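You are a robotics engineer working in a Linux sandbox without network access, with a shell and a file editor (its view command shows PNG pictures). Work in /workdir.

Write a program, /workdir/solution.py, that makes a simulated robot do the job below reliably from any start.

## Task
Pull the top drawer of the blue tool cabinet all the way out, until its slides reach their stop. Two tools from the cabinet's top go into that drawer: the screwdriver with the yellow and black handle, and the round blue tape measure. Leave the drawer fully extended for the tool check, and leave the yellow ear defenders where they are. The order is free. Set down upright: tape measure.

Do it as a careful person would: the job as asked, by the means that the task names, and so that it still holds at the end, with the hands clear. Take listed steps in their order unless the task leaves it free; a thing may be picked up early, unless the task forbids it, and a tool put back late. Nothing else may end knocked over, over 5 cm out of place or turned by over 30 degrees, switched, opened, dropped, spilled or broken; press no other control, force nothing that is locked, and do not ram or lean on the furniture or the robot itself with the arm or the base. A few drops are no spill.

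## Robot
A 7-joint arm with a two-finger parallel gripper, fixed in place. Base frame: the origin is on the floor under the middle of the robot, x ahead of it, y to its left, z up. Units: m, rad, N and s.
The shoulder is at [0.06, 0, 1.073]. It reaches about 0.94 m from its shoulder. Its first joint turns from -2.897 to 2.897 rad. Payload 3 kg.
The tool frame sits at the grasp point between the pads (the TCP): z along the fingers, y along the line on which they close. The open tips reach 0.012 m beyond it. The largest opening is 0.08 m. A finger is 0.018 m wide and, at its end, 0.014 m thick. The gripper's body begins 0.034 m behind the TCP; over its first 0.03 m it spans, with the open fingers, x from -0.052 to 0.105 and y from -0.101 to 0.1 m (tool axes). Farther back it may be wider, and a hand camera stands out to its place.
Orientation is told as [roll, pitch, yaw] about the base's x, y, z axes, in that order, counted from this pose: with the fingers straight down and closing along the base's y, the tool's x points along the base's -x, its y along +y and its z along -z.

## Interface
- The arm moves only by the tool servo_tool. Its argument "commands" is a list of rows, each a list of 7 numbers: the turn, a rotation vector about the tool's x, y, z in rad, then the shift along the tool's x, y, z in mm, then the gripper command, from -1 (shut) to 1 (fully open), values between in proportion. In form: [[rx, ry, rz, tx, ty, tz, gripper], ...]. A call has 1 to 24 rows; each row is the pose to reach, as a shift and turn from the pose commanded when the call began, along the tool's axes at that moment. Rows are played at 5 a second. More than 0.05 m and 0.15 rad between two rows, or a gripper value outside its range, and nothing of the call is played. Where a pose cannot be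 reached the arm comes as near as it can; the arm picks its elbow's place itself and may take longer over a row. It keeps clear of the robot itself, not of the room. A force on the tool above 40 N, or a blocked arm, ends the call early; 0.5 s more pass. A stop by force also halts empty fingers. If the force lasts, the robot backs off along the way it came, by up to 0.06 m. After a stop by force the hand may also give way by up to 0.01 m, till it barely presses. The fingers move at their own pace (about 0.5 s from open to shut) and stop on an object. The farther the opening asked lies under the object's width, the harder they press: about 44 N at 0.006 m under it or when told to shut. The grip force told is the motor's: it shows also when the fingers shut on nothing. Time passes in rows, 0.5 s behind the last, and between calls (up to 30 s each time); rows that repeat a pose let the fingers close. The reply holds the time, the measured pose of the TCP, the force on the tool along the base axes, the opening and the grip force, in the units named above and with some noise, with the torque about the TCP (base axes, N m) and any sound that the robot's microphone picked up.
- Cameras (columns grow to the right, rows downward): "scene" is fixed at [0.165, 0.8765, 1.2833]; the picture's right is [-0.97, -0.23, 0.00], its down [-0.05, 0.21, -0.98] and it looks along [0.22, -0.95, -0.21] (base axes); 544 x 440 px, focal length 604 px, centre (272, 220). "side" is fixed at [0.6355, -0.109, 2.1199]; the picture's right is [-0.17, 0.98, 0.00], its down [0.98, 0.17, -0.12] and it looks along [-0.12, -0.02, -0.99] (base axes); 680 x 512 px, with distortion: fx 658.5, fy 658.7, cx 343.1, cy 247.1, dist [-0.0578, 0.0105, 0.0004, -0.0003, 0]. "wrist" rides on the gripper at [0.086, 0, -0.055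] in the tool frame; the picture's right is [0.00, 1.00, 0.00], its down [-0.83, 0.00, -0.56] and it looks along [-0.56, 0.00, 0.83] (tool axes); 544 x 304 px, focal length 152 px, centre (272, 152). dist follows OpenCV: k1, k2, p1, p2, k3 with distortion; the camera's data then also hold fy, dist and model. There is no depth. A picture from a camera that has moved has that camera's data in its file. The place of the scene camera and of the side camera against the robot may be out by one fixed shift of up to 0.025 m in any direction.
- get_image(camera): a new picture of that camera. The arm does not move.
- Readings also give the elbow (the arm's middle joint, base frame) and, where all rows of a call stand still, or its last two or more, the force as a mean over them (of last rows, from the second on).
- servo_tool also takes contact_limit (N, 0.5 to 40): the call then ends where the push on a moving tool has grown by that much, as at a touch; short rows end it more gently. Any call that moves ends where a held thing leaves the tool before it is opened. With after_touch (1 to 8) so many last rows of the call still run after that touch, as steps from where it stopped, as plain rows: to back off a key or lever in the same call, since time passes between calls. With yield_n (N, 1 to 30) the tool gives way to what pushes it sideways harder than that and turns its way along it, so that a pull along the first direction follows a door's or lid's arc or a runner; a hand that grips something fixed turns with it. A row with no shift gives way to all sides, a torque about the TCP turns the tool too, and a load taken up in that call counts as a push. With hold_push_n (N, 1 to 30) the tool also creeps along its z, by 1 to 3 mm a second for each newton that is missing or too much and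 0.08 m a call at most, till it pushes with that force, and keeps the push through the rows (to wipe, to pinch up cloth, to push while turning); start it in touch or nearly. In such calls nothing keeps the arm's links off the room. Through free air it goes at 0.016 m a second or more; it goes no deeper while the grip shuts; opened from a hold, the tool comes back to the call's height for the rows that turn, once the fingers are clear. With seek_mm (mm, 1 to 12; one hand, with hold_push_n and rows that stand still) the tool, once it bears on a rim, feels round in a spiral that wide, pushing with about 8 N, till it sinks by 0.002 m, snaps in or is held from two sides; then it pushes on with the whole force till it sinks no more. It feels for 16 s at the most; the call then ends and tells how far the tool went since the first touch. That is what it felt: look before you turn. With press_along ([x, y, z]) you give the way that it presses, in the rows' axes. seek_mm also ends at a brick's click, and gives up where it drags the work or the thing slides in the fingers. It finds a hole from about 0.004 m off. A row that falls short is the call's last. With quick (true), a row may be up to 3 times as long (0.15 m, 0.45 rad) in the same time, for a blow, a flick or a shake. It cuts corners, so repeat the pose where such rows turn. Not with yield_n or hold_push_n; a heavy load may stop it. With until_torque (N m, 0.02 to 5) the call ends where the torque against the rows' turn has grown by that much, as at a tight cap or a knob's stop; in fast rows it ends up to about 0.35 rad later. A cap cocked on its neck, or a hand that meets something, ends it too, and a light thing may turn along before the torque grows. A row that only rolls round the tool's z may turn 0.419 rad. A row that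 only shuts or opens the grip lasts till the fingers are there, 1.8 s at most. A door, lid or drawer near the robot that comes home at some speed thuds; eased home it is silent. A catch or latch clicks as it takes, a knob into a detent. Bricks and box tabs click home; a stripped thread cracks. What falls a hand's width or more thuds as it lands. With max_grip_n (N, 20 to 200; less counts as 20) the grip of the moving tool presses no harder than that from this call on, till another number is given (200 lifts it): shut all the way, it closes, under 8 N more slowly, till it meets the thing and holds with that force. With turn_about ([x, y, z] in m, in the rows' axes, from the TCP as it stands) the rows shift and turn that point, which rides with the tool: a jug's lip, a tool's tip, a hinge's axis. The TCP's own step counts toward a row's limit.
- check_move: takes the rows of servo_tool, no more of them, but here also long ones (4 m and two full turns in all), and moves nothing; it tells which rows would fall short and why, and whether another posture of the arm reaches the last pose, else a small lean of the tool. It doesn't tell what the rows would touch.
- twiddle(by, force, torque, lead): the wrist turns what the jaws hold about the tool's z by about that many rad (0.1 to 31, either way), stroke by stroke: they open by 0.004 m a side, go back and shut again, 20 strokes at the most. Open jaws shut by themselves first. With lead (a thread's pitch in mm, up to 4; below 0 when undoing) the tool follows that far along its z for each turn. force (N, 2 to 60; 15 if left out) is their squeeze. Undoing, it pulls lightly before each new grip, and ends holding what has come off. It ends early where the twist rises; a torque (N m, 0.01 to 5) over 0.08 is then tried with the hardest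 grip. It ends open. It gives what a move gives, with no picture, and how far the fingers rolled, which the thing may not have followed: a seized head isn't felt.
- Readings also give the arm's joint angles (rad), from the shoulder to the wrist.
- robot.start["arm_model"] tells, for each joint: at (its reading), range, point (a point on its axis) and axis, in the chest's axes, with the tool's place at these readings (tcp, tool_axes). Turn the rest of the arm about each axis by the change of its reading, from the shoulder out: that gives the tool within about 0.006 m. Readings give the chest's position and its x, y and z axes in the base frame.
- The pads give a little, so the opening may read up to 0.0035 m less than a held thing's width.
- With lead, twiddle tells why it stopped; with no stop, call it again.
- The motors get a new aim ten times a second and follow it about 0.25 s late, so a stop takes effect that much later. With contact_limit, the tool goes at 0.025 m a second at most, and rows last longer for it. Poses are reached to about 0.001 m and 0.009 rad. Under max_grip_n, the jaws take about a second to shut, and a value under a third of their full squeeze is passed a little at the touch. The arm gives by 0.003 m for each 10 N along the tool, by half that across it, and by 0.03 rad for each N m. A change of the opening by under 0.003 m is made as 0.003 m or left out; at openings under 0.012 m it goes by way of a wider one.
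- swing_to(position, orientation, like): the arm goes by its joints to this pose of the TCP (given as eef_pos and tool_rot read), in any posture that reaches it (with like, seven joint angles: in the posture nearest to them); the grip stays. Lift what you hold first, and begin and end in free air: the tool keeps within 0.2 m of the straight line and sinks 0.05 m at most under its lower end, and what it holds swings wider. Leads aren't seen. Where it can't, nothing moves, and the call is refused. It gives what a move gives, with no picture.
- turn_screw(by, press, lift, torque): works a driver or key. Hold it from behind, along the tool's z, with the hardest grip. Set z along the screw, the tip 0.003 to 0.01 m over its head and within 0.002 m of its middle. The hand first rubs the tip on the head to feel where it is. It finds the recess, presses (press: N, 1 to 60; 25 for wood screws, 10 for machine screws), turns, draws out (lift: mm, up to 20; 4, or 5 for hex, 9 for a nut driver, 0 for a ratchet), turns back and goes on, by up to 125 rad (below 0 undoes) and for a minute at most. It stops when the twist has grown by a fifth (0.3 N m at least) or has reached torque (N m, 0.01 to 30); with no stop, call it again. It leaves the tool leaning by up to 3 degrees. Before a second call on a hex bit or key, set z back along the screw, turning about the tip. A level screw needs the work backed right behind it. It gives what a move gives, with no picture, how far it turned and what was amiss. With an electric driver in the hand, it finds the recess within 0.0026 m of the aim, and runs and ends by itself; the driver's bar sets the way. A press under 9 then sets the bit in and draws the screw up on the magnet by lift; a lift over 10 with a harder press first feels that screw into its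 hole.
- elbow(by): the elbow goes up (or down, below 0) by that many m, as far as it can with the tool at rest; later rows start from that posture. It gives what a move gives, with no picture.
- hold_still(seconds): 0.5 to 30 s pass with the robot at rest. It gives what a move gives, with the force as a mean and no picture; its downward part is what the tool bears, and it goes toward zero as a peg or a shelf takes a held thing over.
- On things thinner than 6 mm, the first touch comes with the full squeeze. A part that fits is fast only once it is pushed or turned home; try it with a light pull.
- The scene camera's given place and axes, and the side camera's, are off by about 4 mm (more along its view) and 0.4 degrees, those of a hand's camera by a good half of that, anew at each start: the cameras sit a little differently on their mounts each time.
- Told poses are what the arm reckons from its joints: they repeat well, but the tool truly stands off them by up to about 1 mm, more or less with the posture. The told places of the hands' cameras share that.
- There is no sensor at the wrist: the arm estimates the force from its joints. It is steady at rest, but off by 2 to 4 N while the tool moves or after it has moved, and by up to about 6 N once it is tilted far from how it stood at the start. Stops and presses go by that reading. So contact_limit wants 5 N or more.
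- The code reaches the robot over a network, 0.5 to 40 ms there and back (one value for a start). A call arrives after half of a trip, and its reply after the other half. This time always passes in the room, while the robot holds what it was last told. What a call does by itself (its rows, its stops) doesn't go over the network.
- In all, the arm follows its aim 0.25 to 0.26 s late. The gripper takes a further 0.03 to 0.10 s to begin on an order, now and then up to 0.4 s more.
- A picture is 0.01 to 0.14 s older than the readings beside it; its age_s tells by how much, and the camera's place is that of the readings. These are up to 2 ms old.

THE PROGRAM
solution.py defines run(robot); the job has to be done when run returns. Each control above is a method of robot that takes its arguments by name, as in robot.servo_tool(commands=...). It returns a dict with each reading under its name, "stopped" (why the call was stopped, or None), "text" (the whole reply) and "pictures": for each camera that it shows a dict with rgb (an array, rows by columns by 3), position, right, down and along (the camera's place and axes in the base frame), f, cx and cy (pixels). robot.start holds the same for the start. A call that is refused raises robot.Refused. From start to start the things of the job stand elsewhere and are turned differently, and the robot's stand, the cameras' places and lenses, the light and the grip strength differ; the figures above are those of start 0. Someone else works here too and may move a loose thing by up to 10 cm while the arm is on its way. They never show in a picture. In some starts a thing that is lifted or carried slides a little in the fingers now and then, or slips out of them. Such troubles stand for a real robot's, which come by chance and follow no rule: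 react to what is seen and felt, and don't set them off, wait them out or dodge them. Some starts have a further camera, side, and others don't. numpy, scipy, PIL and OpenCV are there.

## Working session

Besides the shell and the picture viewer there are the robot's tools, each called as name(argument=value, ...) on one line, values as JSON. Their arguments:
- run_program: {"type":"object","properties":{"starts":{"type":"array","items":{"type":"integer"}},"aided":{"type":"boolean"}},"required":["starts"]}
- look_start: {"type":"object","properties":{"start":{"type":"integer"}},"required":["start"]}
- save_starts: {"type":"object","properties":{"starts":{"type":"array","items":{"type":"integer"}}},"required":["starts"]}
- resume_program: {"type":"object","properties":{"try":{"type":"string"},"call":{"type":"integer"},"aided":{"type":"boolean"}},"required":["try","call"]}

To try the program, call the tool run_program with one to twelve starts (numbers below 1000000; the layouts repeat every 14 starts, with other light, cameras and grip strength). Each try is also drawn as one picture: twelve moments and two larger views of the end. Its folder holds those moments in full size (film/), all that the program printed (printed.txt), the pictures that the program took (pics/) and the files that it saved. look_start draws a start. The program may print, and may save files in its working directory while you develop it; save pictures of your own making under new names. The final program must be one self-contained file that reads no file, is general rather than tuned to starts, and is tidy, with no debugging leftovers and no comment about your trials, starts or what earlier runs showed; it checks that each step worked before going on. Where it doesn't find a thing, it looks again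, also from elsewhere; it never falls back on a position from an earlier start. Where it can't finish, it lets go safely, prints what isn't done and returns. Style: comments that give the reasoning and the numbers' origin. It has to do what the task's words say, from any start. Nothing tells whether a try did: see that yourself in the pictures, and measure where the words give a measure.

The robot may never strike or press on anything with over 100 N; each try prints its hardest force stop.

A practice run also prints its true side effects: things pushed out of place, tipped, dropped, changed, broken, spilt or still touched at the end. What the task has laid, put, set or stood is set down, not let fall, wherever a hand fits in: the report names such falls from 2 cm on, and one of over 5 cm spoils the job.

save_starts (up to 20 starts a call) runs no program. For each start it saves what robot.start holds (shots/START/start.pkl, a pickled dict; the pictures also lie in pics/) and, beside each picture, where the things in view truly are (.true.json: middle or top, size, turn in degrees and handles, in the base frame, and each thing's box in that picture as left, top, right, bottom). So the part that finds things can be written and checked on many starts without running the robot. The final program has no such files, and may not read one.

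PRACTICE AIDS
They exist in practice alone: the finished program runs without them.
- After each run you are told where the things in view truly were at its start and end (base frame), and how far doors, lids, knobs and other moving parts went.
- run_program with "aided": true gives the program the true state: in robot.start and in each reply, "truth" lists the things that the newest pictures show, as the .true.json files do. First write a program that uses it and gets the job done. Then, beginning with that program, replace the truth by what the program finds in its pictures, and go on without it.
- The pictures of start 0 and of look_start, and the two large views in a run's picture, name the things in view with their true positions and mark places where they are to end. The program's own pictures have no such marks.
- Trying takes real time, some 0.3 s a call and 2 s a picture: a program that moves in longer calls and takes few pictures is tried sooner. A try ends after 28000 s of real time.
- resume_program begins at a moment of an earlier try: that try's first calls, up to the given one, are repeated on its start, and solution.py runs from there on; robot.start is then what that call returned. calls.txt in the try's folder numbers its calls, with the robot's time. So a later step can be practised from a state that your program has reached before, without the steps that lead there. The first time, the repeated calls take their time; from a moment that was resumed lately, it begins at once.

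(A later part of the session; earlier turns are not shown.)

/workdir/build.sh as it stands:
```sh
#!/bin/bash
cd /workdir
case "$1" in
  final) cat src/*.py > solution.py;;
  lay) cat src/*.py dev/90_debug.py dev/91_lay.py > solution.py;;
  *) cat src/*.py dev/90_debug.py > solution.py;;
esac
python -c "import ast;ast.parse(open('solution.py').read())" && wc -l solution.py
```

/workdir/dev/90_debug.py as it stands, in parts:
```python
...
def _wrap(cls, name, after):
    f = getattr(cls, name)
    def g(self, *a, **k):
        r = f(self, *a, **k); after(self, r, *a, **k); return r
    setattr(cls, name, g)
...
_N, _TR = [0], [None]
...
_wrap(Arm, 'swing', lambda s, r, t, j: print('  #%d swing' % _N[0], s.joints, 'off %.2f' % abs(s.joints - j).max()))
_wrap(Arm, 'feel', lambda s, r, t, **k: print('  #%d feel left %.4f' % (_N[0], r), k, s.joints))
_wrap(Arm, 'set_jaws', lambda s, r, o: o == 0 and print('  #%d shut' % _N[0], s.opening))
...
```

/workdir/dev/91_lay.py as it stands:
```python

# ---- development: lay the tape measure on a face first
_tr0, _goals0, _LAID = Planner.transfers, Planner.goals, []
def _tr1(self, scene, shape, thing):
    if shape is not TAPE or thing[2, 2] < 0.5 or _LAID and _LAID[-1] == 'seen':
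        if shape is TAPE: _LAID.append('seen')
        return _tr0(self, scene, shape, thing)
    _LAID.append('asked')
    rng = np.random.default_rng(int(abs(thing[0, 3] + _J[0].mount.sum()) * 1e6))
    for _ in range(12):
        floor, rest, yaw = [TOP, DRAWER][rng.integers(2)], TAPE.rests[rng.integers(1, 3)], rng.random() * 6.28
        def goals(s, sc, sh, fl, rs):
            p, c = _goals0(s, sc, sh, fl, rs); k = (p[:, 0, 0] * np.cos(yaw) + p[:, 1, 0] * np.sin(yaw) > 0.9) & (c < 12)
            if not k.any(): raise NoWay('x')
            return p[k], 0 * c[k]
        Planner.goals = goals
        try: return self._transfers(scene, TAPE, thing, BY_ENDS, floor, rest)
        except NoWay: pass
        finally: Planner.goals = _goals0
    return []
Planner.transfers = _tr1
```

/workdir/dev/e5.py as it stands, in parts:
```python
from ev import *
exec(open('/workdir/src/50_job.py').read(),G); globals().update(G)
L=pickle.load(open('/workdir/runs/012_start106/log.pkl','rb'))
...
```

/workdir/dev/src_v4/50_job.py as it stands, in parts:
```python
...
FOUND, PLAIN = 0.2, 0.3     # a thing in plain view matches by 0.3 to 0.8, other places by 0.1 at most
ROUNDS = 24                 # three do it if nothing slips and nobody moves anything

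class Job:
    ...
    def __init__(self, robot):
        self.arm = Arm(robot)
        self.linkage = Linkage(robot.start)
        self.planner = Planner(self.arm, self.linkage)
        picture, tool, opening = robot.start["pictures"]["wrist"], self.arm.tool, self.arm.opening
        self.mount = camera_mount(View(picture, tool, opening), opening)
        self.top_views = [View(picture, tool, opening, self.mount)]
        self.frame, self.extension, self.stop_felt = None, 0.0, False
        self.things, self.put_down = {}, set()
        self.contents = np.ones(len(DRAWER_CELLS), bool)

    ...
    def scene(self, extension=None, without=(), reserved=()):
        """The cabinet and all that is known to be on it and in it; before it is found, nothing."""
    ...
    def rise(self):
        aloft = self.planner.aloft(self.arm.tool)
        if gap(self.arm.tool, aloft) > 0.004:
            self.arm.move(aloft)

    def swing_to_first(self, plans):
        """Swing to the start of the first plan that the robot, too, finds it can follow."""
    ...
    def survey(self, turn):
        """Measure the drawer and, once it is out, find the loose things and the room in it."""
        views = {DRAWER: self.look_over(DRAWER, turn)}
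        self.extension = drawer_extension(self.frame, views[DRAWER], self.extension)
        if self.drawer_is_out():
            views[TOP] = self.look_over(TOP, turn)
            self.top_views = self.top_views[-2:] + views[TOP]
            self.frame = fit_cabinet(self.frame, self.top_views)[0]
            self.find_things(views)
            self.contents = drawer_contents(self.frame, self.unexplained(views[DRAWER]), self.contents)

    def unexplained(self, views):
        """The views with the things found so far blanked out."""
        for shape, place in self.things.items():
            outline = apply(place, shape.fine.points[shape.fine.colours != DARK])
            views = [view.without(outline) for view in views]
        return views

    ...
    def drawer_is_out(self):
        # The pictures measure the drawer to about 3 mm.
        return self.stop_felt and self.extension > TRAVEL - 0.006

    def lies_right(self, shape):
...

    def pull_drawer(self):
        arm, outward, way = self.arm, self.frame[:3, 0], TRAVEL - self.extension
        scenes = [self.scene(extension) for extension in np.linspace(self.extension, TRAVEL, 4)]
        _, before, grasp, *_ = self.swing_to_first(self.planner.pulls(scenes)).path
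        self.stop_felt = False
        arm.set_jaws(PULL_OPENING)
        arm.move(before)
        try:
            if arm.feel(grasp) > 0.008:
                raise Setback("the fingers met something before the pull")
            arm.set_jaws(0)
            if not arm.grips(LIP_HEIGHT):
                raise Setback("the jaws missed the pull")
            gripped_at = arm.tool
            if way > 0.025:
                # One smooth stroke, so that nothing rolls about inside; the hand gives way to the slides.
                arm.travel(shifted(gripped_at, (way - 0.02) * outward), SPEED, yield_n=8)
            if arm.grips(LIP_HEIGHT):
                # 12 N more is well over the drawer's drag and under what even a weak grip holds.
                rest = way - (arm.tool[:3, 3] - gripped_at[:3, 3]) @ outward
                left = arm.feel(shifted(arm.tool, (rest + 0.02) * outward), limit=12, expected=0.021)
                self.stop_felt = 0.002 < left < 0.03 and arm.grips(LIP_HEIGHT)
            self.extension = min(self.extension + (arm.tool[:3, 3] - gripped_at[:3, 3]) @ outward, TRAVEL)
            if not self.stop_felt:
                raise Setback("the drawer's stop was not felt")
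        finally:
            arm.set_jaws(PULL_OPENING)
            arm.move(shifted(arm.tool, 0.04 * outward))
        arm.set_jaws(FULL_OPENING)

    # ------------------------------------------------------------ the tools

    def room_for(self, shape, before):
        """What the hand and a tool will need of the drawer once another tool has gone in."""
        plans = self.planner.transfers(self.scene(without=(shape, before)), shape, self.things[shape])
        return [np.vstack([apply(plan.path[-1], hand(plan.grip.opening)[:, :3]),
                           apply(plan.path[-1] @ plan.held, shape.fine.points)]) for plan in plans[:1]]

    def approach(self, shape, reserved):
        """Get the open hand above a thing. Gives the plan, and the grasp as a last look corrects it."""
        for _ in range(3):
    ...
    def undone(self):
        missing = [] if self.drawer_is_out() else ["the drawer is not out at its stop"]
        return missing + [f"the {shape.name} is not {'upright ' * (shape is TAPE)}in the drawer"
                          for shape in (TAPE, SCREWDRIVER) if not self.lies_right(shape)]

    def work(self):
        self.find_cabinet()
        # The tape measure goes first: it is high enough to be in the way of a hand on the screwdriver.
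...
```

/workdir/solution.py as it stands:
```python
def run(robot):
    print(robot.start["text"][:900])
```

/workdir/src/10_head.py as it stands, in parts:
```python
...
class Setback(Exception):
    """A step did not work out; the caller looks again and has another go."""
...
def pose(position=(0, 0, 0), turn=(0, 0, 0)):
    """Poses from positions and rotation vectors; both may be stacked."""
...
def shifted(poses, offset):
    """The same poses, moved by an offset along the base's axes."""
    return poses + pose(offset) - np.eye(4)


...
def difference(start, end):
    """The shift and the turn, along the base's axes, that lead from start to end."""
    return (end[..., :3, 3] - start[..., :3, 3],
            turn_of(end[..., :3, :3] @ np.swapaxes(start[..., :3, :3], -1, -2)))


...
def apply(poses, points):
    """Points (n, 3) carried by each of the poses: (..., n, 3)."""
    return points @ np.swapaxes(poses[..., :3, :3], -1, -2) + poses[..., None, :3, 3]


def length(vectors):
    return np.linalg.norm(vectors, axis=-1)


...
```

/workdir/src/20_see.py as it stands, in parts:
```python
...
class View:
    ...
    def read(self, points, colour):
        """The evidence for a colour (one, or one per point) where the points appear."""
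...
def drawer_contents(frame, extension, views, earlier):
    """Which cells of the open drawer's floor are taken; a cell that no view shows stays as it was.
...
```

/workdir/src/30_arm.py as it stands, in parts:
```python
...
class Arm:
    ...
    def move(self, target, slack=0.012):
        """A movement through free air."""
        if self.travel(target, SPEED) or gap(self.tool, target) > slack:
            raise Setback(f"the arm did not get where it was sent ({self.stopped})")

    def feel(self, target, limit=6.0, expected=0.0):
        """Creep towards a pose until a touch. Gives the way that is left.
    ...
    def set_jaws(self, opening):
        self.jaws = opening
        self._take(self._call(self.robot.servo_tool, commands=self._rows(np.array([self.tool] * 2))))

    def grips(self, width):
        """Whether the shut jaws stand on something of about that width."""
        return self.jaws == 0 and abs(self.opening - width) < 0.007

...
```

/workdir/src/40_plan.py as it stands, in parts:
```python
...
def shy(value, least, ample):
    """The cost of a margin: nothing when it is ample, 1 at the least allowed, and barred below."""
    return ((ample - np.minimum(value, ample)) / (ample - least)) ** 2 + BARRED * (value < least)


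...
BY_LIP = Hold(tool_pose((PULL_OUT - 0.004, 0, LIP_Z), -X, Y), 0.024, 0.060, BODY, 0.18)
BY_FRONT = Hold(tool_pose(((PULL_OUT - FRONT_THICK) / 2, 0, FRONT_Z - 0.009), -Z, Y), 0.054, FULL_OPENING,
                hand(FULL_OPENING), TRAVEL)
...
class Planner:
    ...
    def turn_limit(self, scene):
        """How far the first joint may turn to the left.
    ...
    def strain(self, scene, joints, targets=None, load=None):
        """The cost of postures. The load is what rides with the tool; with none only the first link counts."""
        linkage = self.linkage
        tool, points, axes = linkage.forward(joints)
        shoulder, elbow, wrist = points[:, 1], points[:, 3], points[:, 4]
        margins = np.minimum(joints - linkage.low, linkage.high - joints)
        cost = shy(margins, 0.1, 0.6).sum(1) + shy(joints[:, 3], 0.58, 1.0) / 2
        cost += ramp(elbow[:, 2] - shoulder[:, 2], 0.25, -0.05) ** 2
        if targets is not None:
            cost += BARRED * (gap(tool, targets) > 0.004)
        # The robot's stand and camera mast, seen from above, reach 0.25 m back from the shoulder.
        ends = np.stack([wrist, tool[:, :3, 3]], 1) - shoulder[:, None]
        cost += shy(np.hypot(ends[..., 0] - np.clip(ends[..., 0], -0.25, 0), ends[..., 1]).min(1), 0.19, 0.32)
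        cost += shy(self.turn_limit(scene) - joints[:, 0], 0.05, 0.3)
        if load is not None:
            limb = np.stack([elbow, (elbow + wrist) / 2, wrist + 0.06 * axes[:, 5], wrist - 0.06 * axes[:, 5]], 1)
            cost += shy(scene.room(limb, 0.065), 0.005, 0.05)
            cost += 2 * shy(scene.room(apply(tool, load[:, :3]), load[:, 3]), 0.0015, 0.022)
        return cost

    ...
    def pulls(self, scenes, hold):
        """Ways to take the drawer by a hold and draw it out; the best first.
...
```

```bash
cd /workdir && cat /tmp/p4_7.txt | cut -c1-220; python - <<'EOF'
import json,glob
for k in (13,27,5):
    f=sorted(glob.glob(f'/workdir/shots/{k}/pics/*.true.json'))[0]
    for t in json.load(open(f))['things']:
        if 'drawer' in t['name']: print(k,t)
EOF
ls runs/013_start111 runs/013_start111/pics; tail -20 runs/013_start111/printed.txt | cut -c1-250
```

```text
== 7 robot at [0.48, 0.35, 1.073] bearing 0.63 limit inf
 pull 36 1.0 [ 0.03 -0.06  0.92] tilt 1.57 [ 1.06 -0.2  -0.01  2.32 -1.86  1.14  0.62] [ 1.24  0.37  0.16  2.46 -1.76  1.57  1.25] 0.3
 pull 28 0.7 [ 0.19 -0.12  0.92] tilt 0.00 [ 0.8  -0.02  0.21  1.93  0.    1.23 -0.56] [ 1.    0.04  0.36  2.46 -0.02  0.65 -0.19] 0.1
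 pull 35 0.6 [ 0.37 -0.12  0.92] tilt 0.00 [ 1.14 -0.24  0.19  2.17  0.05  1.21 -0.27] [ 1.15  0.04  0.22  2.46 -0.01  0.65 -0.19] 0.1
   view -0.6->-0.5 (0.80) q1 0.60;   view -0.6->-0.4 (0.45) q1 0.46;   view 0.6->0.7 (0.80) q1 0.26;   view 0.6->0.7 (0.45) q1 0.51;   view -1.5->-0.9 (0.80) q1 0.68;   view -1.5->-1.6 (0.45) q1 -0.22;   view 1.5->0.7 (0
  tape measure [-0.16  0.08  0.99 -1.38] 107 7.4
     BY_FACES cost 3.2 tilt 0/0 at [ 0.  0. 10.] lift 0.04 goal [ 0.2  -0.16  0.89 -0.52] up 1 q [ 0.21  0.47  0.26  1.28 -0.12  1.41 -1.3 ]
  screwdriver [-0.25  0.17  0.97  3.11] 55 3.7
     BY_HANDLE cost 5.8 tilt 0/0 at [-12.   0.   2.] lift 0.04 goal [ 0.12 -0.09  0.87 -1.57] up 1 q [ 0.7   0.65 -0.74  1.12  0.42  1.51  0.08]
== 8 robot at [0.48, 0.35, 1.073] bearing 0.63 limit inf
 pull 36 1.0 [ 0.03 -0.06  0.92] tilt 1.57 [ 1.3  -0.2  -0.23  2.32 -1.88  1.18  0.61] [ 1.47  0.37 -0.06  2.46 -1.72  1.5   1.26] 0.3
 pull 28 0.6 [ 0.19 -0.12  0.92] tilt 0.00 [ 1.01 -0.02 -0.    1.93 -0.    1.23 -0.56] [ 1.22  0.04  0.15  2.46 -0.01  0.65 -0.2 ] 0.1
 pull 35 0.6 [ 0.37 -0.12  0.92] tilt 0.00 [ 1.14 -0.24  0.19  2.17  0.05  1.21 -0.27] [ 1.15  0.04  0.22  2.46 -0.01  0.65 -0.19] 0.1
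   view -0.6->-0.5 (0.80) q1 0.80;   view -0.6->-0.4 (0.45) q1 0.71;   view 0.6->0.7 (0.80) q1 0.46;   view 0.6->0.7 (0.45) q1 0.91;   view -1.5->-0.9 (0.80) q1 0.68;   view -1.5->-1.6 (0.45) q1 -0.22;   view 1.5->0.7 (0
  tape measure [-0.14  0.17  0.99  0.58] 89 6.9
     BY_FACES cost 4.3 tilt 0/0 at [ 0.  0. 10.] lift 0.04 goal [ 0.16 -0.19  0.89  1.57] up 1 q [ 0.28  0.28 -0.    1.54 -0.    1.32 -0.3 ]
  screwdriver [-0.03  0.25  0.97 -1.57] 53 3.3
     BY_HANDLE cost 13.6 tilt 7/0 at [ 6.   -0.96  7.94] lift 0.04 goal [ 0.12 -0.09  0.87 -1.57] up 1 q [ 0.4  -0.   -0.2   1.87  0.02  1.39 -1.38]
== 9 robot at [0.48, 0.4, 1.073] bearing 0.69 limit inf
 pull 40 1.0 [ 0.03 -0.06  0.92] tilt 1.57 [ 1.11 -0.07 -0.01  2.18 -1.82  1.18  0.59] [ 1.29  0.45  0.14  2.31 -1.74  1.57  1.18] 0.2
 pull 30 0.7 [ 0.19 -0.06  0.92] tilt 0.00 [ 1.01 -0.05 -0.    1.96 -0.    1.22 -0.57] [ 1.21  0.01  0.16  2.49 -0.    0.64 -0.2 ] 0.1
 pull 38 0.7 [ 0.37 -0.06  0.92] tilt 0.00 [ 1.33 -0.26 -0.    2.2  -0.    1.21 -0.24] [ 1.35  0.01  0.02  2.49 -0.    0.64 -0.21] 0.1
   view -0.6->-0.5 (0.80) q1 0.86;   view -0.6->-0.5 (0.45) q1 0.97;   view 0.6->0.7 (0.80) q1 0.53;   view 0.6->0.7 (0.45) q1 1.00;   view -1.5->-0.5 (0.80) q1 0.86;   view -1.5->-1.3 (0.45) q1 0.84;   view 1.5->0.7 (0.
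  tape measure [-0.31  0.3   0.99 -0.28] 72 7.6
     BY_FACES cost 6.8 tilt 15/15 at [2.59 0.   9.66] lift 0.06 goal [ 0.12 -0.13  0.89  0.26] up 1 q [ 0.17  0.55 -0.01  1.2  -0.12  1.16  0.47]
  screwdriver [-0.1   0.12  0.97 -1.78] 85 2.3
     BY_HANDLE cost 6.5 tilt 0/0 at [6. 0. 2.] lift 0.04 goal [ 0.23 -0.06  0.87 -3.14] up 1 q [ 0.92  0.3  -0.54  1.56  0.16  1.33 -1.01]
== 10 robot at [0.48, 0.35, 1.073] bearing 0.63 limit inf
 pull 36 0.5 [ 0.03 -0.06  0.92] tilt 1.57 [ 1.3  -0.2  -0.23  2.32 -1.88  1.18  0.61] [ 1.47  0.37 -0.06  2.46 -1.72  1.5   1.26] 0.3
 pull 28 0.3 [ 0.19 -0.12  0.92] tilt 0.00 [ 1.02 -0.02 -0.    1.93  0.    1.23 -0.56] [ 1.22  0.04  0.15  2.46 -0.01  0.65 -0.2 ] 0.1
 pull 35 0.3 [ 0.37 -0.12  0.92] tilt 0.00 [ 1.14 -0.24  0.19  2.17  0.05  1.21 -0.27] [ 1.15  0.04  0.22  2.46 -0.01  0.65 -0.19] 0.1
   view -0.6->-0.5 (0.80) q1 0.80;   view -0.6->-0.4 (0.45) q1 0.71;   view 0.6->0.7 (0.80) q1 0.46;   view 0.6->0.7 (0.45) q1 0.91;   view -1.5->-0.9 (0.80) q1 0.68;   view -1.5->-1.6 (0.45) q1 -0.22;   view 1.5->0.7 (0
  tape measure [-0.33  0.14  0.99 -0.94] 59 3.4
     BY_FACES cost 8.4 tilt 31/30 at [5.   1.04 8.6 ] lift 0.06 goal [ 0.12 -0.15  0.89 -0.52] up 1 q [ 0.43  0.71 -0.04  0.96 -0.48  1.27 -1.66]
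  screwdriver [-0.1   0.05  0.97 -2.88] 63 1.7
     BY_HANDLE cost 5.4 tilt 15/15 at [ 4.71 -0.    4.83] lift 0.04 goal [ 0.24 -0.09  0.87  2.88] up 1 q [ 0.5   0.09 -0.    1.86 -0.07  0.93 -2.87]
13 {'name': 'top tool cabinet drawer', 'centre': [0.621, 0.35, 0.872], 'handles': [[0.458, 0.35, 0.912]], 'moves': 'slides', 'axis': [-1.0, 0.0, 0.0], 'now': 0.0, 'shut_open': [0.0, 0.375], 'box': [96, 241, 242, 389]}
27 {'name': 'top tool cabinet drawer', 'centre': [0.621, 0.35, 0.872], 'handles': [[0.458, 0.35, 0.912]], 'moves': 'slides', 'axis': [-1.0, 0.0, 0.0], 'now': 0.0, 'shut_open': [0.0, 0.375], 'box': [223, 250, 279, 410]}
5 {'name': 'top tool cabinet drawer', 'centre': [0.671, 0.3, 0.872], 'handles': [[0.508, 0.3, 0.912]], 'moves': 'slides', 'axis': [-1.0, 0.0, 0.0], 'now': 0.0, 'shut_open': [0.0, 0.375], 'box': [100, 250, 224, 440]}
runs/013_start111:
calls.txt
film
film.png
pics
printed.txt
solution.py

runs/013_start111/pics:
000_scene.json
000_scene.png
000_side.json
000_side.png
000_wrist.json
000_wrist.png
003_wrist.json
003_wrist.png
007_wrist.json
007_wrist.png
011_wrist.json
011_wrist.png
014_wrist.json
014_wrist.png
043_side.json
043_side.png
055_side.json
055_side.png
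066_side.json
066_side.png
077_side.json
077_side.png
088_side.json
088_side.png
100_side.json
100_side.png
RESULT q [ 0.061 -0.14   1.349  2.541  0.229  0.639 -0.346] moved -0.0002 ext 0.34829912846418626 [0.142 0.446 0.923] 0.0538
[0.342]
TRY q1 -0.3 cost 0.03430552234341788 [[-0.3    0.245  1.664  2.529 -0.397  0.674  0.111]] [[-0.634  0.505  2.101  2.4   -0.496  1.07   0.208]]
  #59 swing [-0.611  0.524  2.082  2.396 -0.515  1.08   0.222] off 0.02
  #61 feel left 0.0004 {} [-0.297  0.279  1.656  2.531 -0.447  0.681  0.145]
left 0.00043232527830707775
  #62 shut 0.0538
  #63 stopped: stopped in row 3: the force on the tool changed by as much as was asked; the commanded pose now lies on the ro | at [0.142, 0.4465, 0.9222] F [0.4, 0.9, 2.0] open 0.0538
  #63 feel left 0.0503 {'limit': 12, 'expected': 0.05} [-0.293  0.276  1.648  2.525 -0.447  0.684  0.143]
RESULT q [-0.293  0.276  1.648  2.525 -0.447  0.684  0.143] moved -0.0003 ext 0.3479991290475195 [0.142 0.447 0.922] 0.0538
[0.3418]
TRY q1 2.0 cost 0.045532546179203943 [[ 2.    -0.037 -0.607  2.544 -0.035  0.628 -0.151]] [[ 1.969 -0.292 -0.552  2.42  -0.183  0.979 -0.034]]
  #67 swing [ 1.89  -0.279 -0.476  2.423 -0.152  0.97  -0.058] off 0.08
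  #69 feel left 0.0006 {} [ 1.873 -0.033 -0.478  2.541 -0.033  0.635 -0.15 ]
left 0.0005789295617933933
  #70 shut 0.0538
  #71 stopped: stopped in row 3: the force on the tool changed by as much as was asked; the commanded pose now lies on the ro | at [0.1414, 0.4466, 0.9224] F [0.9, 0.2, 0.8] open 0.0538
  #71 feel left 0.0501 {'limit': 12, 'expected': 0.05} [ 1.864 -0.033 -0.475  2.541 -0.038  0.63  -0.15 ]
RESULT q [ 1.864 -0.033 -0.475  2.541 -0.038  0.63  -0.15 ] moved -0.0001 ext 0.3478991292419639 [0.141 0.447 0.922] 0.0538
[0.342]
```

```bash
cd /workdir && python - <<'EOF'
def sub(path, old, new):
    s=open(path).read(); assert s.count(old)==1, (path, old, s.count(old)); open(path,'w').write(s.replace(old,new))
sub('src/40_plan.py','''        cost += shy(self.turn_limit(scene) - joints[:, 0], 0.05, 0.3)
''','''        cost += shy(self.turn_limit(scene) - joints[:, 0], 0.05, 0.25)
        # With the upper arm upright and the third joint square to it, small moves take wild turns.
        cost += shy(np.hypot(np.sin(joints[:, 1]), np.cos(joints[:, 2])), 0.2, 0.6)
''')
p='src/50_job.py'
sub(p,'''        self.frame, self.extension, self.stop_felt = None, 0.0, False
''','''        self.frame, self.extension, self.stop = None, 0.0, np.inf
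''')
sub(p,'''            self.arm.move(aloft)
''','''            # At the edge of its reach the arm may fall short; the fingers are still clear then.
            self.arm.move(aloft, slack=0.04)
''')
sub(p,'''            self.contents = drawer_contents(self.frame, self.unexplained(views[DRAWER]), self.contents)
''','''            # The floor under a found thing cannot be seen, but nothing else lies there.
            for shape, place in self.things.items():
                under = apply(np.linalg.inv(self.frame) @ place, shape.coarse.points)[:, None, :2]
                self.contents &= length(DRAWER_CELLS[:, :2] - under).min(0) > 0.016
            self.contents = drawer_contents(self.frame, self.extension, self.unexplained(views[DRAWER]), self.contents)
''')
sub(p,'''        # The pictures measure the drawer to about 3 mm.
        return self.stop_felt and self.extension > TRAVEL - 0.006
''','''        """Whether the drawer is where its stop was felt; the pictures measure it to about 3 mm."""
        return self.extension > self.stop - 0.006
''')
s=open(p).read()
a=s.index('    def pull_drawer(self):'); b=s.index('    # ------------------------------------------------------------ the tools')
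s=s[:a]+'''    def pull_drawer(self):
        """Draw the drawer half out or, if the hand (0.1 m to each side) has room above it, to its stop."""
        arm, self.stop = self.arm, np.inf
        hold = BY_FRONT if self.extension > 0.13 else BY_LIP
        scenes = [self.scene(extension) for extension in np.linspace(self.extension, hold.goal, 4)]
        _, before, grasp, *_ = self.swing_to_first(self.planner.pulls(scenes, hold)).path
        arm.set_jaws(hold.opening)
        arm.move(before)
        try:
            if arm.feel(grasp) > 0.008:
                raise Setback("the fingers met something before the pull")
            arm.set_jaws(0)
            # One smooth stroke, so that nothing rolls about inside; the hand gives way to the slides.
            self.draw(hold, min(hold.goal, TRAVEL - 0.06), arm.travel, speed=SPEED, yield_n=8)
            if hold is BY_FRONT:
                self.feel_for_stop()
        finally:
            arm.set_jaws(hold.opening)
            arm.move(arm.tool @ pose(-0.04 * Z))
        arm.set_jaws(FULL_OPENING)

    def draw(self, hold, extension, movement, **options):
        """Draw the held drawer out towards an extension, and keep count of how far it came."""
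        arm, outward, start = self.arm, self.frame[:3, 0], self.arm.tool
        if arm.grips(hold.width) and extension > self.extension:
            movement(shifted(start, (extension - self.extension) * outward), **options)
        if not arm.grips(hold.width):
            raise Setback("the jaws have no hold on the drawer")
        self.extension += difference(start, arm.tool)[0] @ outward

    def feel_for_stop(self):
        """Draw on until the drawer goes no farther.

        If that is short of its travel, a pull of over 25 N, the most that a stiff drawer takes,
        shows whether something bars its way. Such a bar is not forced.
        """
        for limit in (12, 27):
            self.draw(BY_FRONT, TRAVEL + 0.02, self.arm.feel, limit=limit, expected=0.021)
            if self.extension > TRAVEL - 0.006:
                break
        if not self.arm.stopped:
            raise Setback("the drawer's stop was not felt")
        self.stop = self.extension = min(self.extension, TRAVEL)

'''+s[b:]
open(p,'w').write(s)
sub(p,'''        missing = [] if self.drawer_is_out() else ["the drawer is not out at its stop"]
''','''        missing = []
        if not self.drawer_is_out():
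            missing.append("the drawer is not out at its stop")
        elif self.stop < TRAVEL - 0.01:
            missing.append(f"something bars the drawer's way {TRAVEL - self.stop:.3f} m before its slides' stop")
''')
sub(p,'''ROUNDS = 24                 # three do it''','''ROUNDS = 24                 # five do it''')
d='dev/90_debug.py'
sub(d,'''_wrap(Arm, 'feel', ''','''_wrap(Job, 'draw', lambda s, r, *a, **k: print('  #%d drawn to %.4f' % (_N[0], s.extension), s.arm.joints, s.arm.opening))
_wrap(Arm, 'feel', ''')
EOF
./build.sh; cd dev; OMP_NUM_THREADS=1 python p4.py 5 12 2 | cut -c1-220
```

```text
1366 solution.py
== 5 robot at [0.48, 0.3, 1.073] bearing 0.56 limit 0.72
 pull 30 0.4 [ 0.03 -0.12  0.92] tilt 1.57 [ 1.31 -0.18 -0.23  2.3  -1.87  1.18  0.6 ] [ 1.47  0.38 -0.06  2.43 -1.71  1.5   1.25] 0.2
 pull 22 0.3 [ 0.19 -0.12  0.92] tilt 0.00 [ 0.12 -0.21  0.79  2.08  0.16  1.22 -0.73] [ 0.33 -0.17  1.05  2.61  0.25  0.63 -0.41] 0.2
 pull 23 0.1 [ 0.37 -0.18  0.92] tilt 0.00 [ 0.53 -0.28  0.74  2.13  0.2   1.23 -0.39] [ 0.51  0.1   0.85  2.42 -0.12  0.66 -0.11] 0.2
   view -0.6->-0.4 (0.80) q1 -0.27;   view -0.6->-0.8 (0.45) q1 -0.32;   view 0.6->0.8 (0.80) q1 -0.26;   view 0.6->0.8 (0.45) q1 -0.58;   view -1.5->-0.8 (0.80) q1 0.17;   view -1.5->-1.5 (0.45) q1 -0.28;   view 1.5->0.
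  tape measure [-0.06  0.07  0.99  1.88] 75 3.2
     BY_FACES cost 3.5 tilt 0/0 at [ 0.  0. 10.] lift 0.04 goal [ 0.15 -0.16  0.89  1.57] up 1 q [-0.07  0.11  0.49  1.79 -0.05  1.26 -1.45]
  screwdriver [-0.18  0.27  0.97 -2.67] 53 1.6
     BY_HANDLE cost 7.3 tilt 0/0 at [ 6. -0.  2.] lift 0.04 goal [ 0.24 -0.09  0.87 -3.14] up 1 q [-0.16  0.37  0.25  1.42 -0.09  1.36 -0.37]
== 12 robot at [0.49, 0.29, 1.073] bearing -1.04 limit -0.82
 pull 30 0.5 [ 0.03 -0.12  0.92] tilt 1.57 [-0.53 -0.18 -0.01  2.3  -1.88  1.12 -2.52] [-0.35  0.37  0.16  2.46 -1.78  1.56 -1.89] 0.3
 pull 22 0.3 [ 0.19 -0.12  0.92] tilt 0.00 [-1.48 -0.22  0.78  2.08  0.17  1.22 -0.77] [-1.25 -0.2   1.03  2.63  0.3   0.64 -0.47] 0.2
 pull 23 0.3 [ 0.37 -0.18  0.92] tilt 0.00 [-1.05 -0.31  0.72  2.16  0.21  1.23 -0.43] [-1.08  0.07  0.85  2.45 -0.08  0.65 -0.16] 0.1
   view -0.6->-0.4 (0.80) q1 -1.27;   view -0.6->-0.7 (0.45) q1 -1.53;   view 0.6->0.4 (0.80) q1 -1.52;   view 0.6->0.8 (0.45) q1 -1.44;   view -1.5->-0.8 (0.80) q1 -1.18;   view -1.5->-1.5 (0.45) q1 -1.88;   view 1.5->0
  tape measure [-0.35  0.15  0.99 -1.5 ] 26 3.7
     BY_FACES cost 8.7 tilt 16/8 at [-1.31  2.36  9.63] lift 0.04 goal [ 0.15 -0.15  0.89  0.  ] up 1 q [-1.45  0.79  0.01  0.77  0.11  1.34 -1.54]
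  screwdriver [-0.23  0.19  0.97 -0.44] 5 1.1
     BY_HANDLE cost 6.6 tilt 8/8 at [5.35 0.   4.96] lift 0.04 goal [ 0.11 -0.06  0.87 -0.26] up 1 q [-1.46  0.61  0.    1.    0.07  1.64  0.55]
== 2 robot at [0.497, 0.308, 1.073] bearing -0.23 limit 0.49
 pull 30 0.5 [ 0.03 -0.12  0.92] tilt 1.57 [ 0.27 -0.12 -0.01  2.24 -1.87  1.12  0.61] [ 0.44  0.4   0.15  2.4  -1.79  1.55  1.22] 0.2
 pull 22 0.4 [ 0.19 -0.12  0.92] tilt 0.00 [-0.05 -0.1   0.2   2.02  0.02  1.22 -0.64] [ 0.14 -0.06  0.38  2.58  0.04  0.62 -0.29] 0.1
 pull 26 0.3 [ 0.37 -0.18  0.92] tilt 0.00 [ 0.06 -0.18  0.44  2.1   0.08  1.21 -0.32] [ 0.08  0.1   0.47  2.38 -0.08  0.67 -0.17] 0.1
   view -0.6->-0.4 (0.80) q1 -0.06;   view -0.6->-0.7 (0.45) q1 -0.37;   view 0.6->0.4 (0.80) q1 -0.30;   view 0.6->0.4 (0.45) q1 -0.12;   view -1.5->-0.8 (0.80) q1 -0.17;   view -1.5->-1.5 (0.45) q1 -0.69;   view 1.5->0
  tape measure [-0.07 -0.    0.99 -2.84] 95 3.5
     BY_FACES cost 3.0 tilt 0/0 at [ 0.  0. 10.] lift 0.04 goal [ 0.19 -0.15  0.89 -2.36] up 1 q [-0.28  0.27 -0.    1.56  0.    1.32 -2.93]
  screwdriver [-0.31  0.24  0.97 -1.29] 15 1.0
     BY_HANDLE cost 9.8 tilt 7/0 at [20.    0.6   4.96] lift 0.04 goal [ 0.12 -0.06  0.87 -0.26] up 1 q [-0.68  0.69  0.    0.91  0.02  1.42 -1.75]
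```

```bash
cd /workdir && python - <<'EOF'
def sub(path, old, new):
    s=open(path).read(); assert s.count(old)==1, (path, old, s.count(old)); open(path,'w').write(s.replace(old,new))
p='src/50_job.py'
s=open(p).read()
a=s.index('    def feel_for_stop(self):'); b=s.index('    # ------------------------------------------------------------ the tools')
s=s[:a]+'''    def feel_for_stop(self):
        """Draw on until the drawer goes no farther; 12 N more than its drag is enough to tell.

        If it sticks short of its travel, it is taken anew and pulled with just over the 25 N that
        a stiff drawer may need. If that ends at the same place, its way is barred: it is not forced.
        """
        self.draw(BY_FRONT, TRAVEL + 0.02, self.arm.feel, limit=27 if self.stuck_at else 12, expected=0.021)
        if not self.arm.stopped:
            raise Setback("the drawer's stop was not felt")
        if self.extension < TRAVEL - 0.006 and abs(self.extension - self.stuck_at) > 0.006:
            self.stuck_at = self.extension
            raise Setback("the drawer sticks before its stop")
        self.stop = self.extension = min(self.extension, TRAVEL)

'''+s[b:]
open(p,'w').write(s)
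sub(p,'''        self.frame, self.extension, self.stop = None, 0.0, np.inf
''','''        self.frame, self.extension, self.stuck_at, self.stop = None, 0.0, 0.0, np.inf
''')
EOF
./build.sh
```

```text
1366 solution.py
```

run_program(starts=[117,124,125,114])

```text
start 117: the program ran to its end; ended at 323 s after 166 calls; force stops 0; side effects: none; picture: runs/020_start117/film.png
truly, at the start (base frame, m): top tool cabinet drawer middle [0.671, 0.3, 0.872], slid to 0.0 (shut 0.0, open 0.375); flat screwdriver middle [0.777, 0.054, 0.975], turned 27.0 degrees; tape measure middle [0.605, 0.228, 0.993], turned -72.0 degrees
truly, at the end (base frame, m): top tool cabinet drawer middle [0.296, 0.3, 0.872], slid to 0.375 (shut 0.0, open 0.375); flat screwdriver middle [0.368, 0.403, 0.867], turned 30.0 degrees; top tool cabinet drawer inside top [0.386, 0.3, 0.852], turned -90.0 degrees; tape measure middle [0.483, 0.328, 0.886], turned 180.0 degrees; cross screwdriver middle [0.446, 0.2, 0.867], turned 90.0 degrees
truly, parts that move: top tool cabinet drawer slides from 0 (shut) to 375 (open) mm: 0 at the start, 0 to 375 on the way, 375 at the end; second tool cabinet drawer slides from 0 (shut) to 375 (open) mm: 0 at the start, 0 to 0 on the way, 0 at the end; third tool cabinet drawer slides from 0 (shut) to 375 (open) mm: 0 at the start, 0 to 0 on the way, 0 at the end; fourth tool cabinet drawer slides from 0 (shut) to 375 (open) mm: 0 at the start, 0 to 0 on the way, 0 at the end
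0.195, -0.12, 0.8675, -2.3598]
  #121 stopped: stopped in row 15: the force on the tool changed by as much as was asked; the commanded pose now lies on the r | at [0.348, 0.4229, 0.8755] F [2.3, -0.4, 1.7] open 0.051
  #122 stopped: stopped in row 2: the force on the tool changed by as much as was asked; the commanded pose now lies on the ro | at [0.3481, 0.4228, 0.8758] F [2.2, 0.0, 3.4] open 0.051
  #122 feel left 0.0063 {} [ 0.464  0.25   0.492  2.354 -0.215  0.578  0.623]
Setback: the fingers met something beside the screwdriver; looking again.
  #127 swing [ 0.417 -0.586  0.377  2.4    0.213  1.299  0.679] off 0.01
  #130 swing [ 0.244 -0.625  0.34   2.433  0.209  1.311 -0.709] off 0.03
  #133 swing [ 0.279  0.145  0.276  1.415 -0.042  1.583  0.553] off 0.05
  #136 swing [ 0.089  0.145  0.206  1.414 -0.026  1.59  -0.489] off 0.02
    search ['ear  0.48', 'scre 0.82', 'scre 0.02', 'tape 0.50', 'tape -0.12 LYING']
#138 survey ext 0.3725 [0.542 0.299] {'ear defenders': ([0.93, 0.402, 1.001], 19), 'screwdriver': ([0.288, 0.345, 0.867], 24), 'tape measure': ([0.485, 0.328, 0.885], -176)} contents 1704 cpu 72
  #139 swing [ 0.435 -0.25   0.421  2.119  0.206  1.494  0.372] off 0.00
    fit screwdriver 0.81
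  #144 approach screwdriver [0.287 0.347 0.867] corr [-0.364  2.302  0.   ] 0.9 dir [-0.259 -0.    -0.966] at [8.071 0.    7.727] lift 0.04 w 0.032 cost 3.1 tilt 15/15 from [0.2544, -0.049, 0.8675, -2.7137] goal [0.225, -0.075, 0.8675, -2.6218]
  #146 feel left 0.0007 {} [0.461 0.105 0.48  2.498 0.113 0.782 0.426]
  #147 shut 0.0326
  #150 stopped: stopped in row 9: the force on the tool changed by as much as was asked; the commanded pose now lies on the ro | at [0.3234, 0.3766, 0.8752] F [1.1, -0.1, 0.9] open 0.0326
  #150 feel left 0.0250 {'expected': 0.028} [0.464 0.209 0.463 2.358 0.017 0.84  0.389]
  #155 swing [ 0.412 -0.585  0.38   2.398  0.216  1.3    0.677] off 0.01
  #158 swing [ 0.234 -0.628  0.349  2.433  0.215  1.314 -0.714] off 0.02
  #161 swing [ 0.281  0.147  0.272  1.415 -0.038  1.585  0.55 ] off 0.05
  #164 swing [ 0.091  0.145  0.202  1.414 -0.024  1.588 -0.492] off 0.02
    search ['ear  0.48', 'scre 0.79', 'scre 0.04', 'tape 0.51', 'tape -0.15 LYING']
#166 survey ext 0.3735 [0.542 0.299] {'ear defenders': ([0.93, 0.402, 1.001], 20), 'screwdriver': ([0.317, 0.369, 0.867], 30), 'tape measure': ([0.485, 0.327, 0.885], -176)} contents 1625 cpu 86
Done: the drawer is out at its stop, with the screwdriver and the upright tape measure in it.

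start 124: the program ran to its end; ended at 248 s after 125 calls; force stops 0; side effects: none; picture: runs/020_start124/film.png
truly, at the start (base frame, m): top tool cabinet drawer middle [0.35, -0.621, 0.872], slid to 0.0 (shut 0.0, open 0.375); flat screwdriver middle [0.182, -0.661, 0.975], turned 65.0 degrees; tape measure middle [0.197, -0.837, 0.993], turned 4.0 degrees
truly, at the end (base frame, m): top tool cabinet drawer middle [0.35, -0.246, 0.872], slid to 0.375 (shut 0.0, open 0.375); flat screwdriver middle [0.425, -0.327, 0.867], turned 105.0 degrees; top tool cabinet drawer inside top [0.35, -0.336, 0.852], turned 180.0 degrees; tape measure middle [0.592, -0.297, 0.886], turned -30.0 degrees; cross screwdriver middle [0.25, -0.396, 0.867], turned 0.0 degrees
truly, parts that move: top tool cabinet drawer slides from 0 (shut) to 375 (open) mm: 0 at the start, 0 to 375 on the way, 375 at the end; second tool cabinet drawer slides from 0 (shut) to 375 (open) mm: 0 at the start, 0 to 0 on the way, 0 at the end; third tool cabinet drawer slides from 0 (shut) to 375 (open) mm: 0 at the start, 0 to 0 on the way, 0 at the end; fourth tool cabinet drawer slides from 0 (shut) to 375 (open) mm: 0 at the start, 0 to 0 on the way, 0 at the end
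rr [0.696 0.045 0.   ] -1.8 dir [ 0.131 -0.236 -0.963] at [-1.305  2.357  9.63 ] lift 0.04 w 0.032 cost 12.8 tilt 16/8 from [-0.3469, 0.154, 0.9935, -1.5287] goal [0.1951, -0.2399, 0.8855, -2.0914]
  #73 feel left 0.0009 {} [-1.613  1.126  0.515  0.611 -0.379  1.213 -1.395]
  #74 shut 0.0319
  #79 stopped: stopped in row 8: the force on the tool changed by as much as was asked; the commanded pose now lies on the ro | at [0.5896, -0.2947, 0.8938] F [-0.9, 1.1, -2.3] open 0.0319
  #79 feel left 0.0234 {'expected': 0.028} [-1.192  0.476  0.691  2.084 -0.522  0.611  0.363]
  #84 swing [-1.463 -0.672  0.593  2.389  0.363  1.344  0.515] off 0.06
  #87 swing [-1.775 -0.761  0.656  2.41   0.442  1.396 -0.958] off 0.04
  #90 swing [-1.541  0.171  0.536  1.405 -0.084  1.587  0.56 ] off 0.03
  #93 swing [-1.705  0.173  0.442  1.391 -0.068  1.593 -0.482] off 0.07
    search ['ear  0.52', 'scre -0.12', 'scre 0.72', 'tape 0.56', 'tape -0.08']
#95 survey ext 0.3750 [ 0.35 -0.49] {'ear defenders': ([0.45, -0.87, 1.001], -70), 'screwdriver': ([0.155, -0.716, 0.975], 64), 'tape measure': ([0.59, -0.297, 0.885], -32)} contents 1845 cpu 55
  #96 swing [-1.609  0.546  0.26   1.154 -0.134  1.457  0.651] off 0.02
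    fit screwdriver 0.66
  #101 approach screwdriver [ 0.156 -0.715  0.975] corr [0.98 1.23 0.  ] -0.4 dir [ 0.  0. -1.] at [6. 0. 2.] lift 0.04 w 0.032 cost 3.7 tilt 0/0 from [-0.225, 0.1943, 0.9755, -0.4523] goal [0.105, -0.0895, 0.8675, 0.2647]
  #103 feel left 0.0006 {} [-1.618  0.618  0.243  1.436 -0.162  1.101  0.675]
  #104 shut 0.0329
  #109 stopped: stopped in row 7: the force on the tool changed by as much as was asked; the commanded pose now lies on the ro | at [0.4394, -0.3794, 0.8694] F [-1.4, 0.7, 0.7] open 0.0329
  #109 feel left 0.0249 {'expected': 0.028} [-1.286  0.33   0.487  2.262 -0.269  0.604  0.71 ]
  #114 swing [-1.182 -0.586  0.379  2.402  0.213  1.295  0.649] off 0.01
  #117 swing [-1.342 -0.616  0.337  2.429  0.195  1.304 -0.726] off 0.04
  #120 swing [-1.274  0.159  0.232  1.4   -0.035  1.59   0.531] off 0.01
  #123 swing [-1.438  0.161  0.138  1.391 -0.021  1.59  -0.517] off 0.09
    search ['ear  0.52', 'scre 0.79', 'scre 0.19', 'tape 0.49', 'tape -0.08']
#125 survey ext 0.3745 [ 0.35 -0.49] {'ear defenders': ([0.45, -0.869, 1.001], -70), 'screwdriver': ([0.44, -0.387, 0.867], 105), 'tape measure': ([0.59, -0.295, 0.885], -29)} contents 1784 cpu 70
Done: the drawer is out at its stop, with the screwdriver and the upright tape measure in it.

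start 125: the program ran to its end; ended at 251 s after 130 calls; force stops 0; side effects: none; picture: runs/020_start125/film.png
truly, at the start (base frame, m): top tool cabinet drawer middle [0.621, 0.35, 0.872], slid to 0.0 (shut 0.0, open 0.375); flat screwdriver middle [0.75, 0.169, 0.975], turned 174.0 degrees; tape measure middle [0.591, 0.346, 0.993], turned 39.0 degrees
truly, at the end (base frame, m): top tool cabinet drawer middle [0.279, 0.35, 0.872], slid to 0.3418 (shut 0.0, open 0.375); flat screwdriver middle [0.324, 0.437, 0.867], turned -150.0 degrees; top tool cabinet drawer inside top [0.369, 0.35, 0.852], turned -90.0 degrees; tape measure middle [0.436, 0.573, 0.886], turned 0.0 degrees; ear defenders middle [0.868, 0.5, 1.001], turned 20.0 degrees
truly, parts that move: top tool cabinet drawer slides from 0 (shut) to 375 (open) mm: 0 at the start, 0 to 342 on the way, 341.8 at the end; second tool cabinet drawer slides from 0 (shut) to 375 (open) mm: 0 at the start, 0 to 0 on the way, 0 at the end; third tool cabinet drawer slides from 0 (shut) to 375 (open) mm: 0 at the start, 0 to 0 on the way, 0 at the end; fourth tool cabinet drawer slides from 0 (shut) to 375 (open) mm: 0 at the start, 0 to 0 on the way, 0 at the end
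 [-1.902 -0.594  0.   ] -1.8 dir [ 0.131 -0.    -0.991] at [-1.305 -0.     9.914] lift 0.04 w 0.032 cost 5.9 tilt 8/8 from [-0.0974, 0.003, 0.9935, -2.4541] goal [0.0593, -0.2262, 0.8855, 3.1374]
  #79 feel left 0.0009 {} [ 0.361  0.255  0.225  1.958 -0.056  0.803 -0.082]
  #80 shut 0.032
  #84 stopped: stopped in row 8: the force on the tool changed by as much as was asked; the commanded pose now lies on the ro | at [0.4304, 0.5733, 0.8961] F [-0.5, -2.0, -2.9] open 0.032
  #84 feel left 0.0257 {'expected': 0.028} [ 0.813  0.588  0.229  1.73  -0.326  0.789  1.22 ]
  #89 swing [ 0.958 -0.569  0.035  2.428  0.017  1.281  0.592] off 0.04
  #92 swing [ 0.965 -0.55  -0.145  2.407 -0.08   1.283 -0.707] off 0.02
  #95 swing [ 0.538  0.588 -0.009  0.744  0.003  1.812  0.532] off 0.01
  #98 swing [ 0.412  0.545  0.075  0.817 -0.042  1.785 -0.318] off 0.08
    search ['ear  0.57', 'scre -1.00', 'scre 0.75', 'tape 0.43', 'tape -0.09']
#100 survey ext 0.3425 [0.493 0.348] {'ear defenders': ([0.88, 0.451, 1.001], 20), 'screwdriver': ([0.811, 0.164, 0.975], 173), 'tape measure': ([0.434, 0.573, 0.885], -1)} contents 2698 cpu 46
  #101 swing [ 0.456  0.555 -0.323  1.178  0.131  1.311  0.279] off 0.01
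    fit screwdriver 0.62
  #106 approach screwdriver [0.807 0.163 0.975] corr [-3.75 -1.25  0.  ] 0.0 dir [-0.131  0.    -0.991] at [6.261 0.    1.983] lift 0.04 w 0.032 cost 3.9 tilt 8/8 from [-0.313, 0.1883, 0.9755, -0.1235] goal [0.1199, -0.1183, 0.8675, 0.5172]
  #108 feel left 0.0007 {} [ 0.429  0.707 -0.281  1.33   0.162  1.005  0.264]
  #109 shut 0.0328
  #114 stopped: stopped in row 7: the force on the tool changed by as much as was asked; the commanded pose now lies on the ro | at [0.3675, 0.4635, 0.8696] F [-1.1, -1.7, 1.7] open 0.0328
  #114 feel left 0.0251 {'expected': 0.028} [ 1.     0.305 -0.012  2.286 -0.124  0.433  0.572]
  #119 swing [ 0.944 -0.565  0.045  2.426  0.026  1.276  0.581] off 0.06
  #122 swing [ 1.19  -0.576 -0.332  2.402 -0.187  1.293 -0.611] off 0.05
  #125 swing [ 0.553  0.607 -0.035  0.709  0.017  1.827  0.527] off 0.03
  #128 swing [ 0.428  0.557  0.051  0.794 -0.028  1.794 -0.321] off 0.05
    search ['ear  0.60', 'scre 0.75', 'scre 0.19', 'tape 0.45', 'tape -0.01 LYING']
#130 survey ext 0.3435 [0.493 0.347] {'ear defenders': ([0.879, 0.451, 1.001], 20), 'screwdriver': ([0.377, 0.467, 0.867], -149), 'tape measure': ([0.434, 0.574, 0.885], -2)} contents 2613 cpu 62
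Not done: something bars the drawer's way 0.031 m before its slides' stop.

start 114: the program ran to its end; ended at 217 s after 112 calls; force stops 0; side effects: none; picture: runs/020_start114/film.png
truly, at the start (base frame, m): top tool cabinet drawer middle [0.722, -0.227, 0.872], slid to 0.0 (shut 0.0, open 0.375); flat screwdriver middle [0.704, -0.467, 0.975], turned 61.0 degrees; tape measure middle [0.678, -0.179, 0.993], turned -28.0 degrees
truly, at the end (base frame, m): top tool cabinet drawer middle [0.457, 0.038, 0.872], slid to 0.375 (shut 0.0, open 0.375); flat screwdriver middle [0.589, 0.055, 0.867], turned 149.0 degrees; top tool cabinet drawer inside top [0.52, -0.025, 0.852], turned -135.0 degrees; tape measure middle [0.535, 0.174, 0.886], turned -30.0 degrees; ear defenders middle [0.929, -0.16, 1.001], turned -25.0 degrees; cross screwdriver middle [0.496, -0.143, 0.867], turned 45.0 degrees
truly, parts that move: top tool cabinet drawer slides from 0 (shut) to 375 (open) mm: 0 at the start, 0 to 375 on the way, 375 at the end; second tool cabinet drawer slides from 0 (shut) to 375 (open) mm: 0 at the start, 0 to 0 on the way, 0 at the end; third tool cabinet drawer slides from 0 (shut) to 375 (open) mm: 0 at the start, 0 to 0 on the way, 0 at the end; fourth tool cabinet drawer slides from 0 (shut) to 375 (open) mm: 0 at the start, 0 to 0 on the way, 0 at the end
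 0.   ] 1.3 dir [-0.131 -0.    -0.991] at [1.305 0.    9.914] lift 0.04 w 0.032 cost 7.0 tilt 8/8 from [-0.0659, -0.0, 0.9935, -2.8275] goal [0.2852, -0.15, 0.8855, -2.8803]
  #61 feel left 0.0011 {} [-0.454  0.433  0.194  1.632 -0.059  1.213  0.222]
  #62 shut 0.0322
  #66 stopped: stopped in row 7: the force on the tool changed by as much as was asked; the commanded pose now lies on the ro | at [0.5364, 0.1735, 0.8957] F [2.0, -0.7, 1.4] open 0.0319
  #66 feel left 0.0253 {'expected': 0.028} [-0.162  0.218  0.487  2.307  0.     0.731  0.846]
  #71 swing [-0.124 -0.483  0.166  2.353  0.084  1.267  0.784] off 0.00
  #74 swing [ 0.063 -0.531 -0.157  2.391 -0.082  1.276 -0.442] off 0.01
  #77 swing [-0.086  0.213 -0.208  1.323  0.044  1.606  0.501] off 0.03
  #80 swing [-0.297  0.213 -0.246  1.325  0.052  1.613 -0.532] off 0.01
    search ['ear  0.56', 'scre -0.13', 'scre 0.71', 'tape 0.50', 'tape 0.01 LYING']
#82 survey ext 0.3745 [ 0.63  -0.134] {'ear defenders': ([0.902, -0.204, 1.001], -24), 'screwdriver': ([0.674, -0.52, 0.975], 63), 'tape measure': ([0.535, 0.173, 0.885], -31)} contents 1857 cpu 43
  #83 swing [-0.693  0.716 -0.024  0.869  0.049  1.443  1.318] off 0.03
    fit screwdriver 0.70
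  #88 approach screwdriver [ 0.675 -0.518  0.975] corr [0.531 1.162 0.   ] -2.2 dir [ 0.    -0.12  -0.993] at [6.    0.599 4.964] lift 0.04 w 0.032 cost 5.8 tilt 7/0 from [-0.3036, 0.2411, 0.9755, -1.2874] goal [0.105, -0.1194, 0.8675, 0.2619]
  #90 feel left 0.0005 {} [-0.672  0.897 -0.047  0.962  0.061  1.162  1.353]
  #91 shut 0.0316
  #96 stopped: stopped in row 7: the force on the tool changed by as much as was asked; the commanded pose now lies on the ro | at [0.6353, 0.0285, 0.8736] F [0.4, 0.4, 1.8] open 0.0316
  #96 feel left 0.0261 {'expected': 0.028} [-0.288  0.393  0.337  2.124 -0.209  0.654  0.712]
  #101 swing [-0.124 -0.485  0.171  2.354  0.086  1.267  0.784] off 0.00
  #104 swing [ 0.063 -0.527 -0.155  2.389 -0.08   1.276 -0.443] off 0.01
  #107 swing [-0.091  0.222 -0.202  1.311  0.047  1.618  0.497] off 0.04
  #110 swing [-0.3    0.211 -0.241  1.328  0.052  1.609 -0.534] off 0.00
    search ['ear  0.54', 'scre 0.72', 'scre 0.03', 'tape 0.49', 'tape -0.02']
#112 survey ext 0.3745 [ 0.63  -0.134] {'ear defenders': ([0.902, -0.204, 1.001], -24), 'screwdriver': ([0.639, 0.022, 0.867], 149), 'tape measure': ([0.535, 0.173, 0.885], -31)} contents 1933 cpu 58
Done: the drawer is out at its stop, with the screwdriver and the upright tape measure in it.
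```

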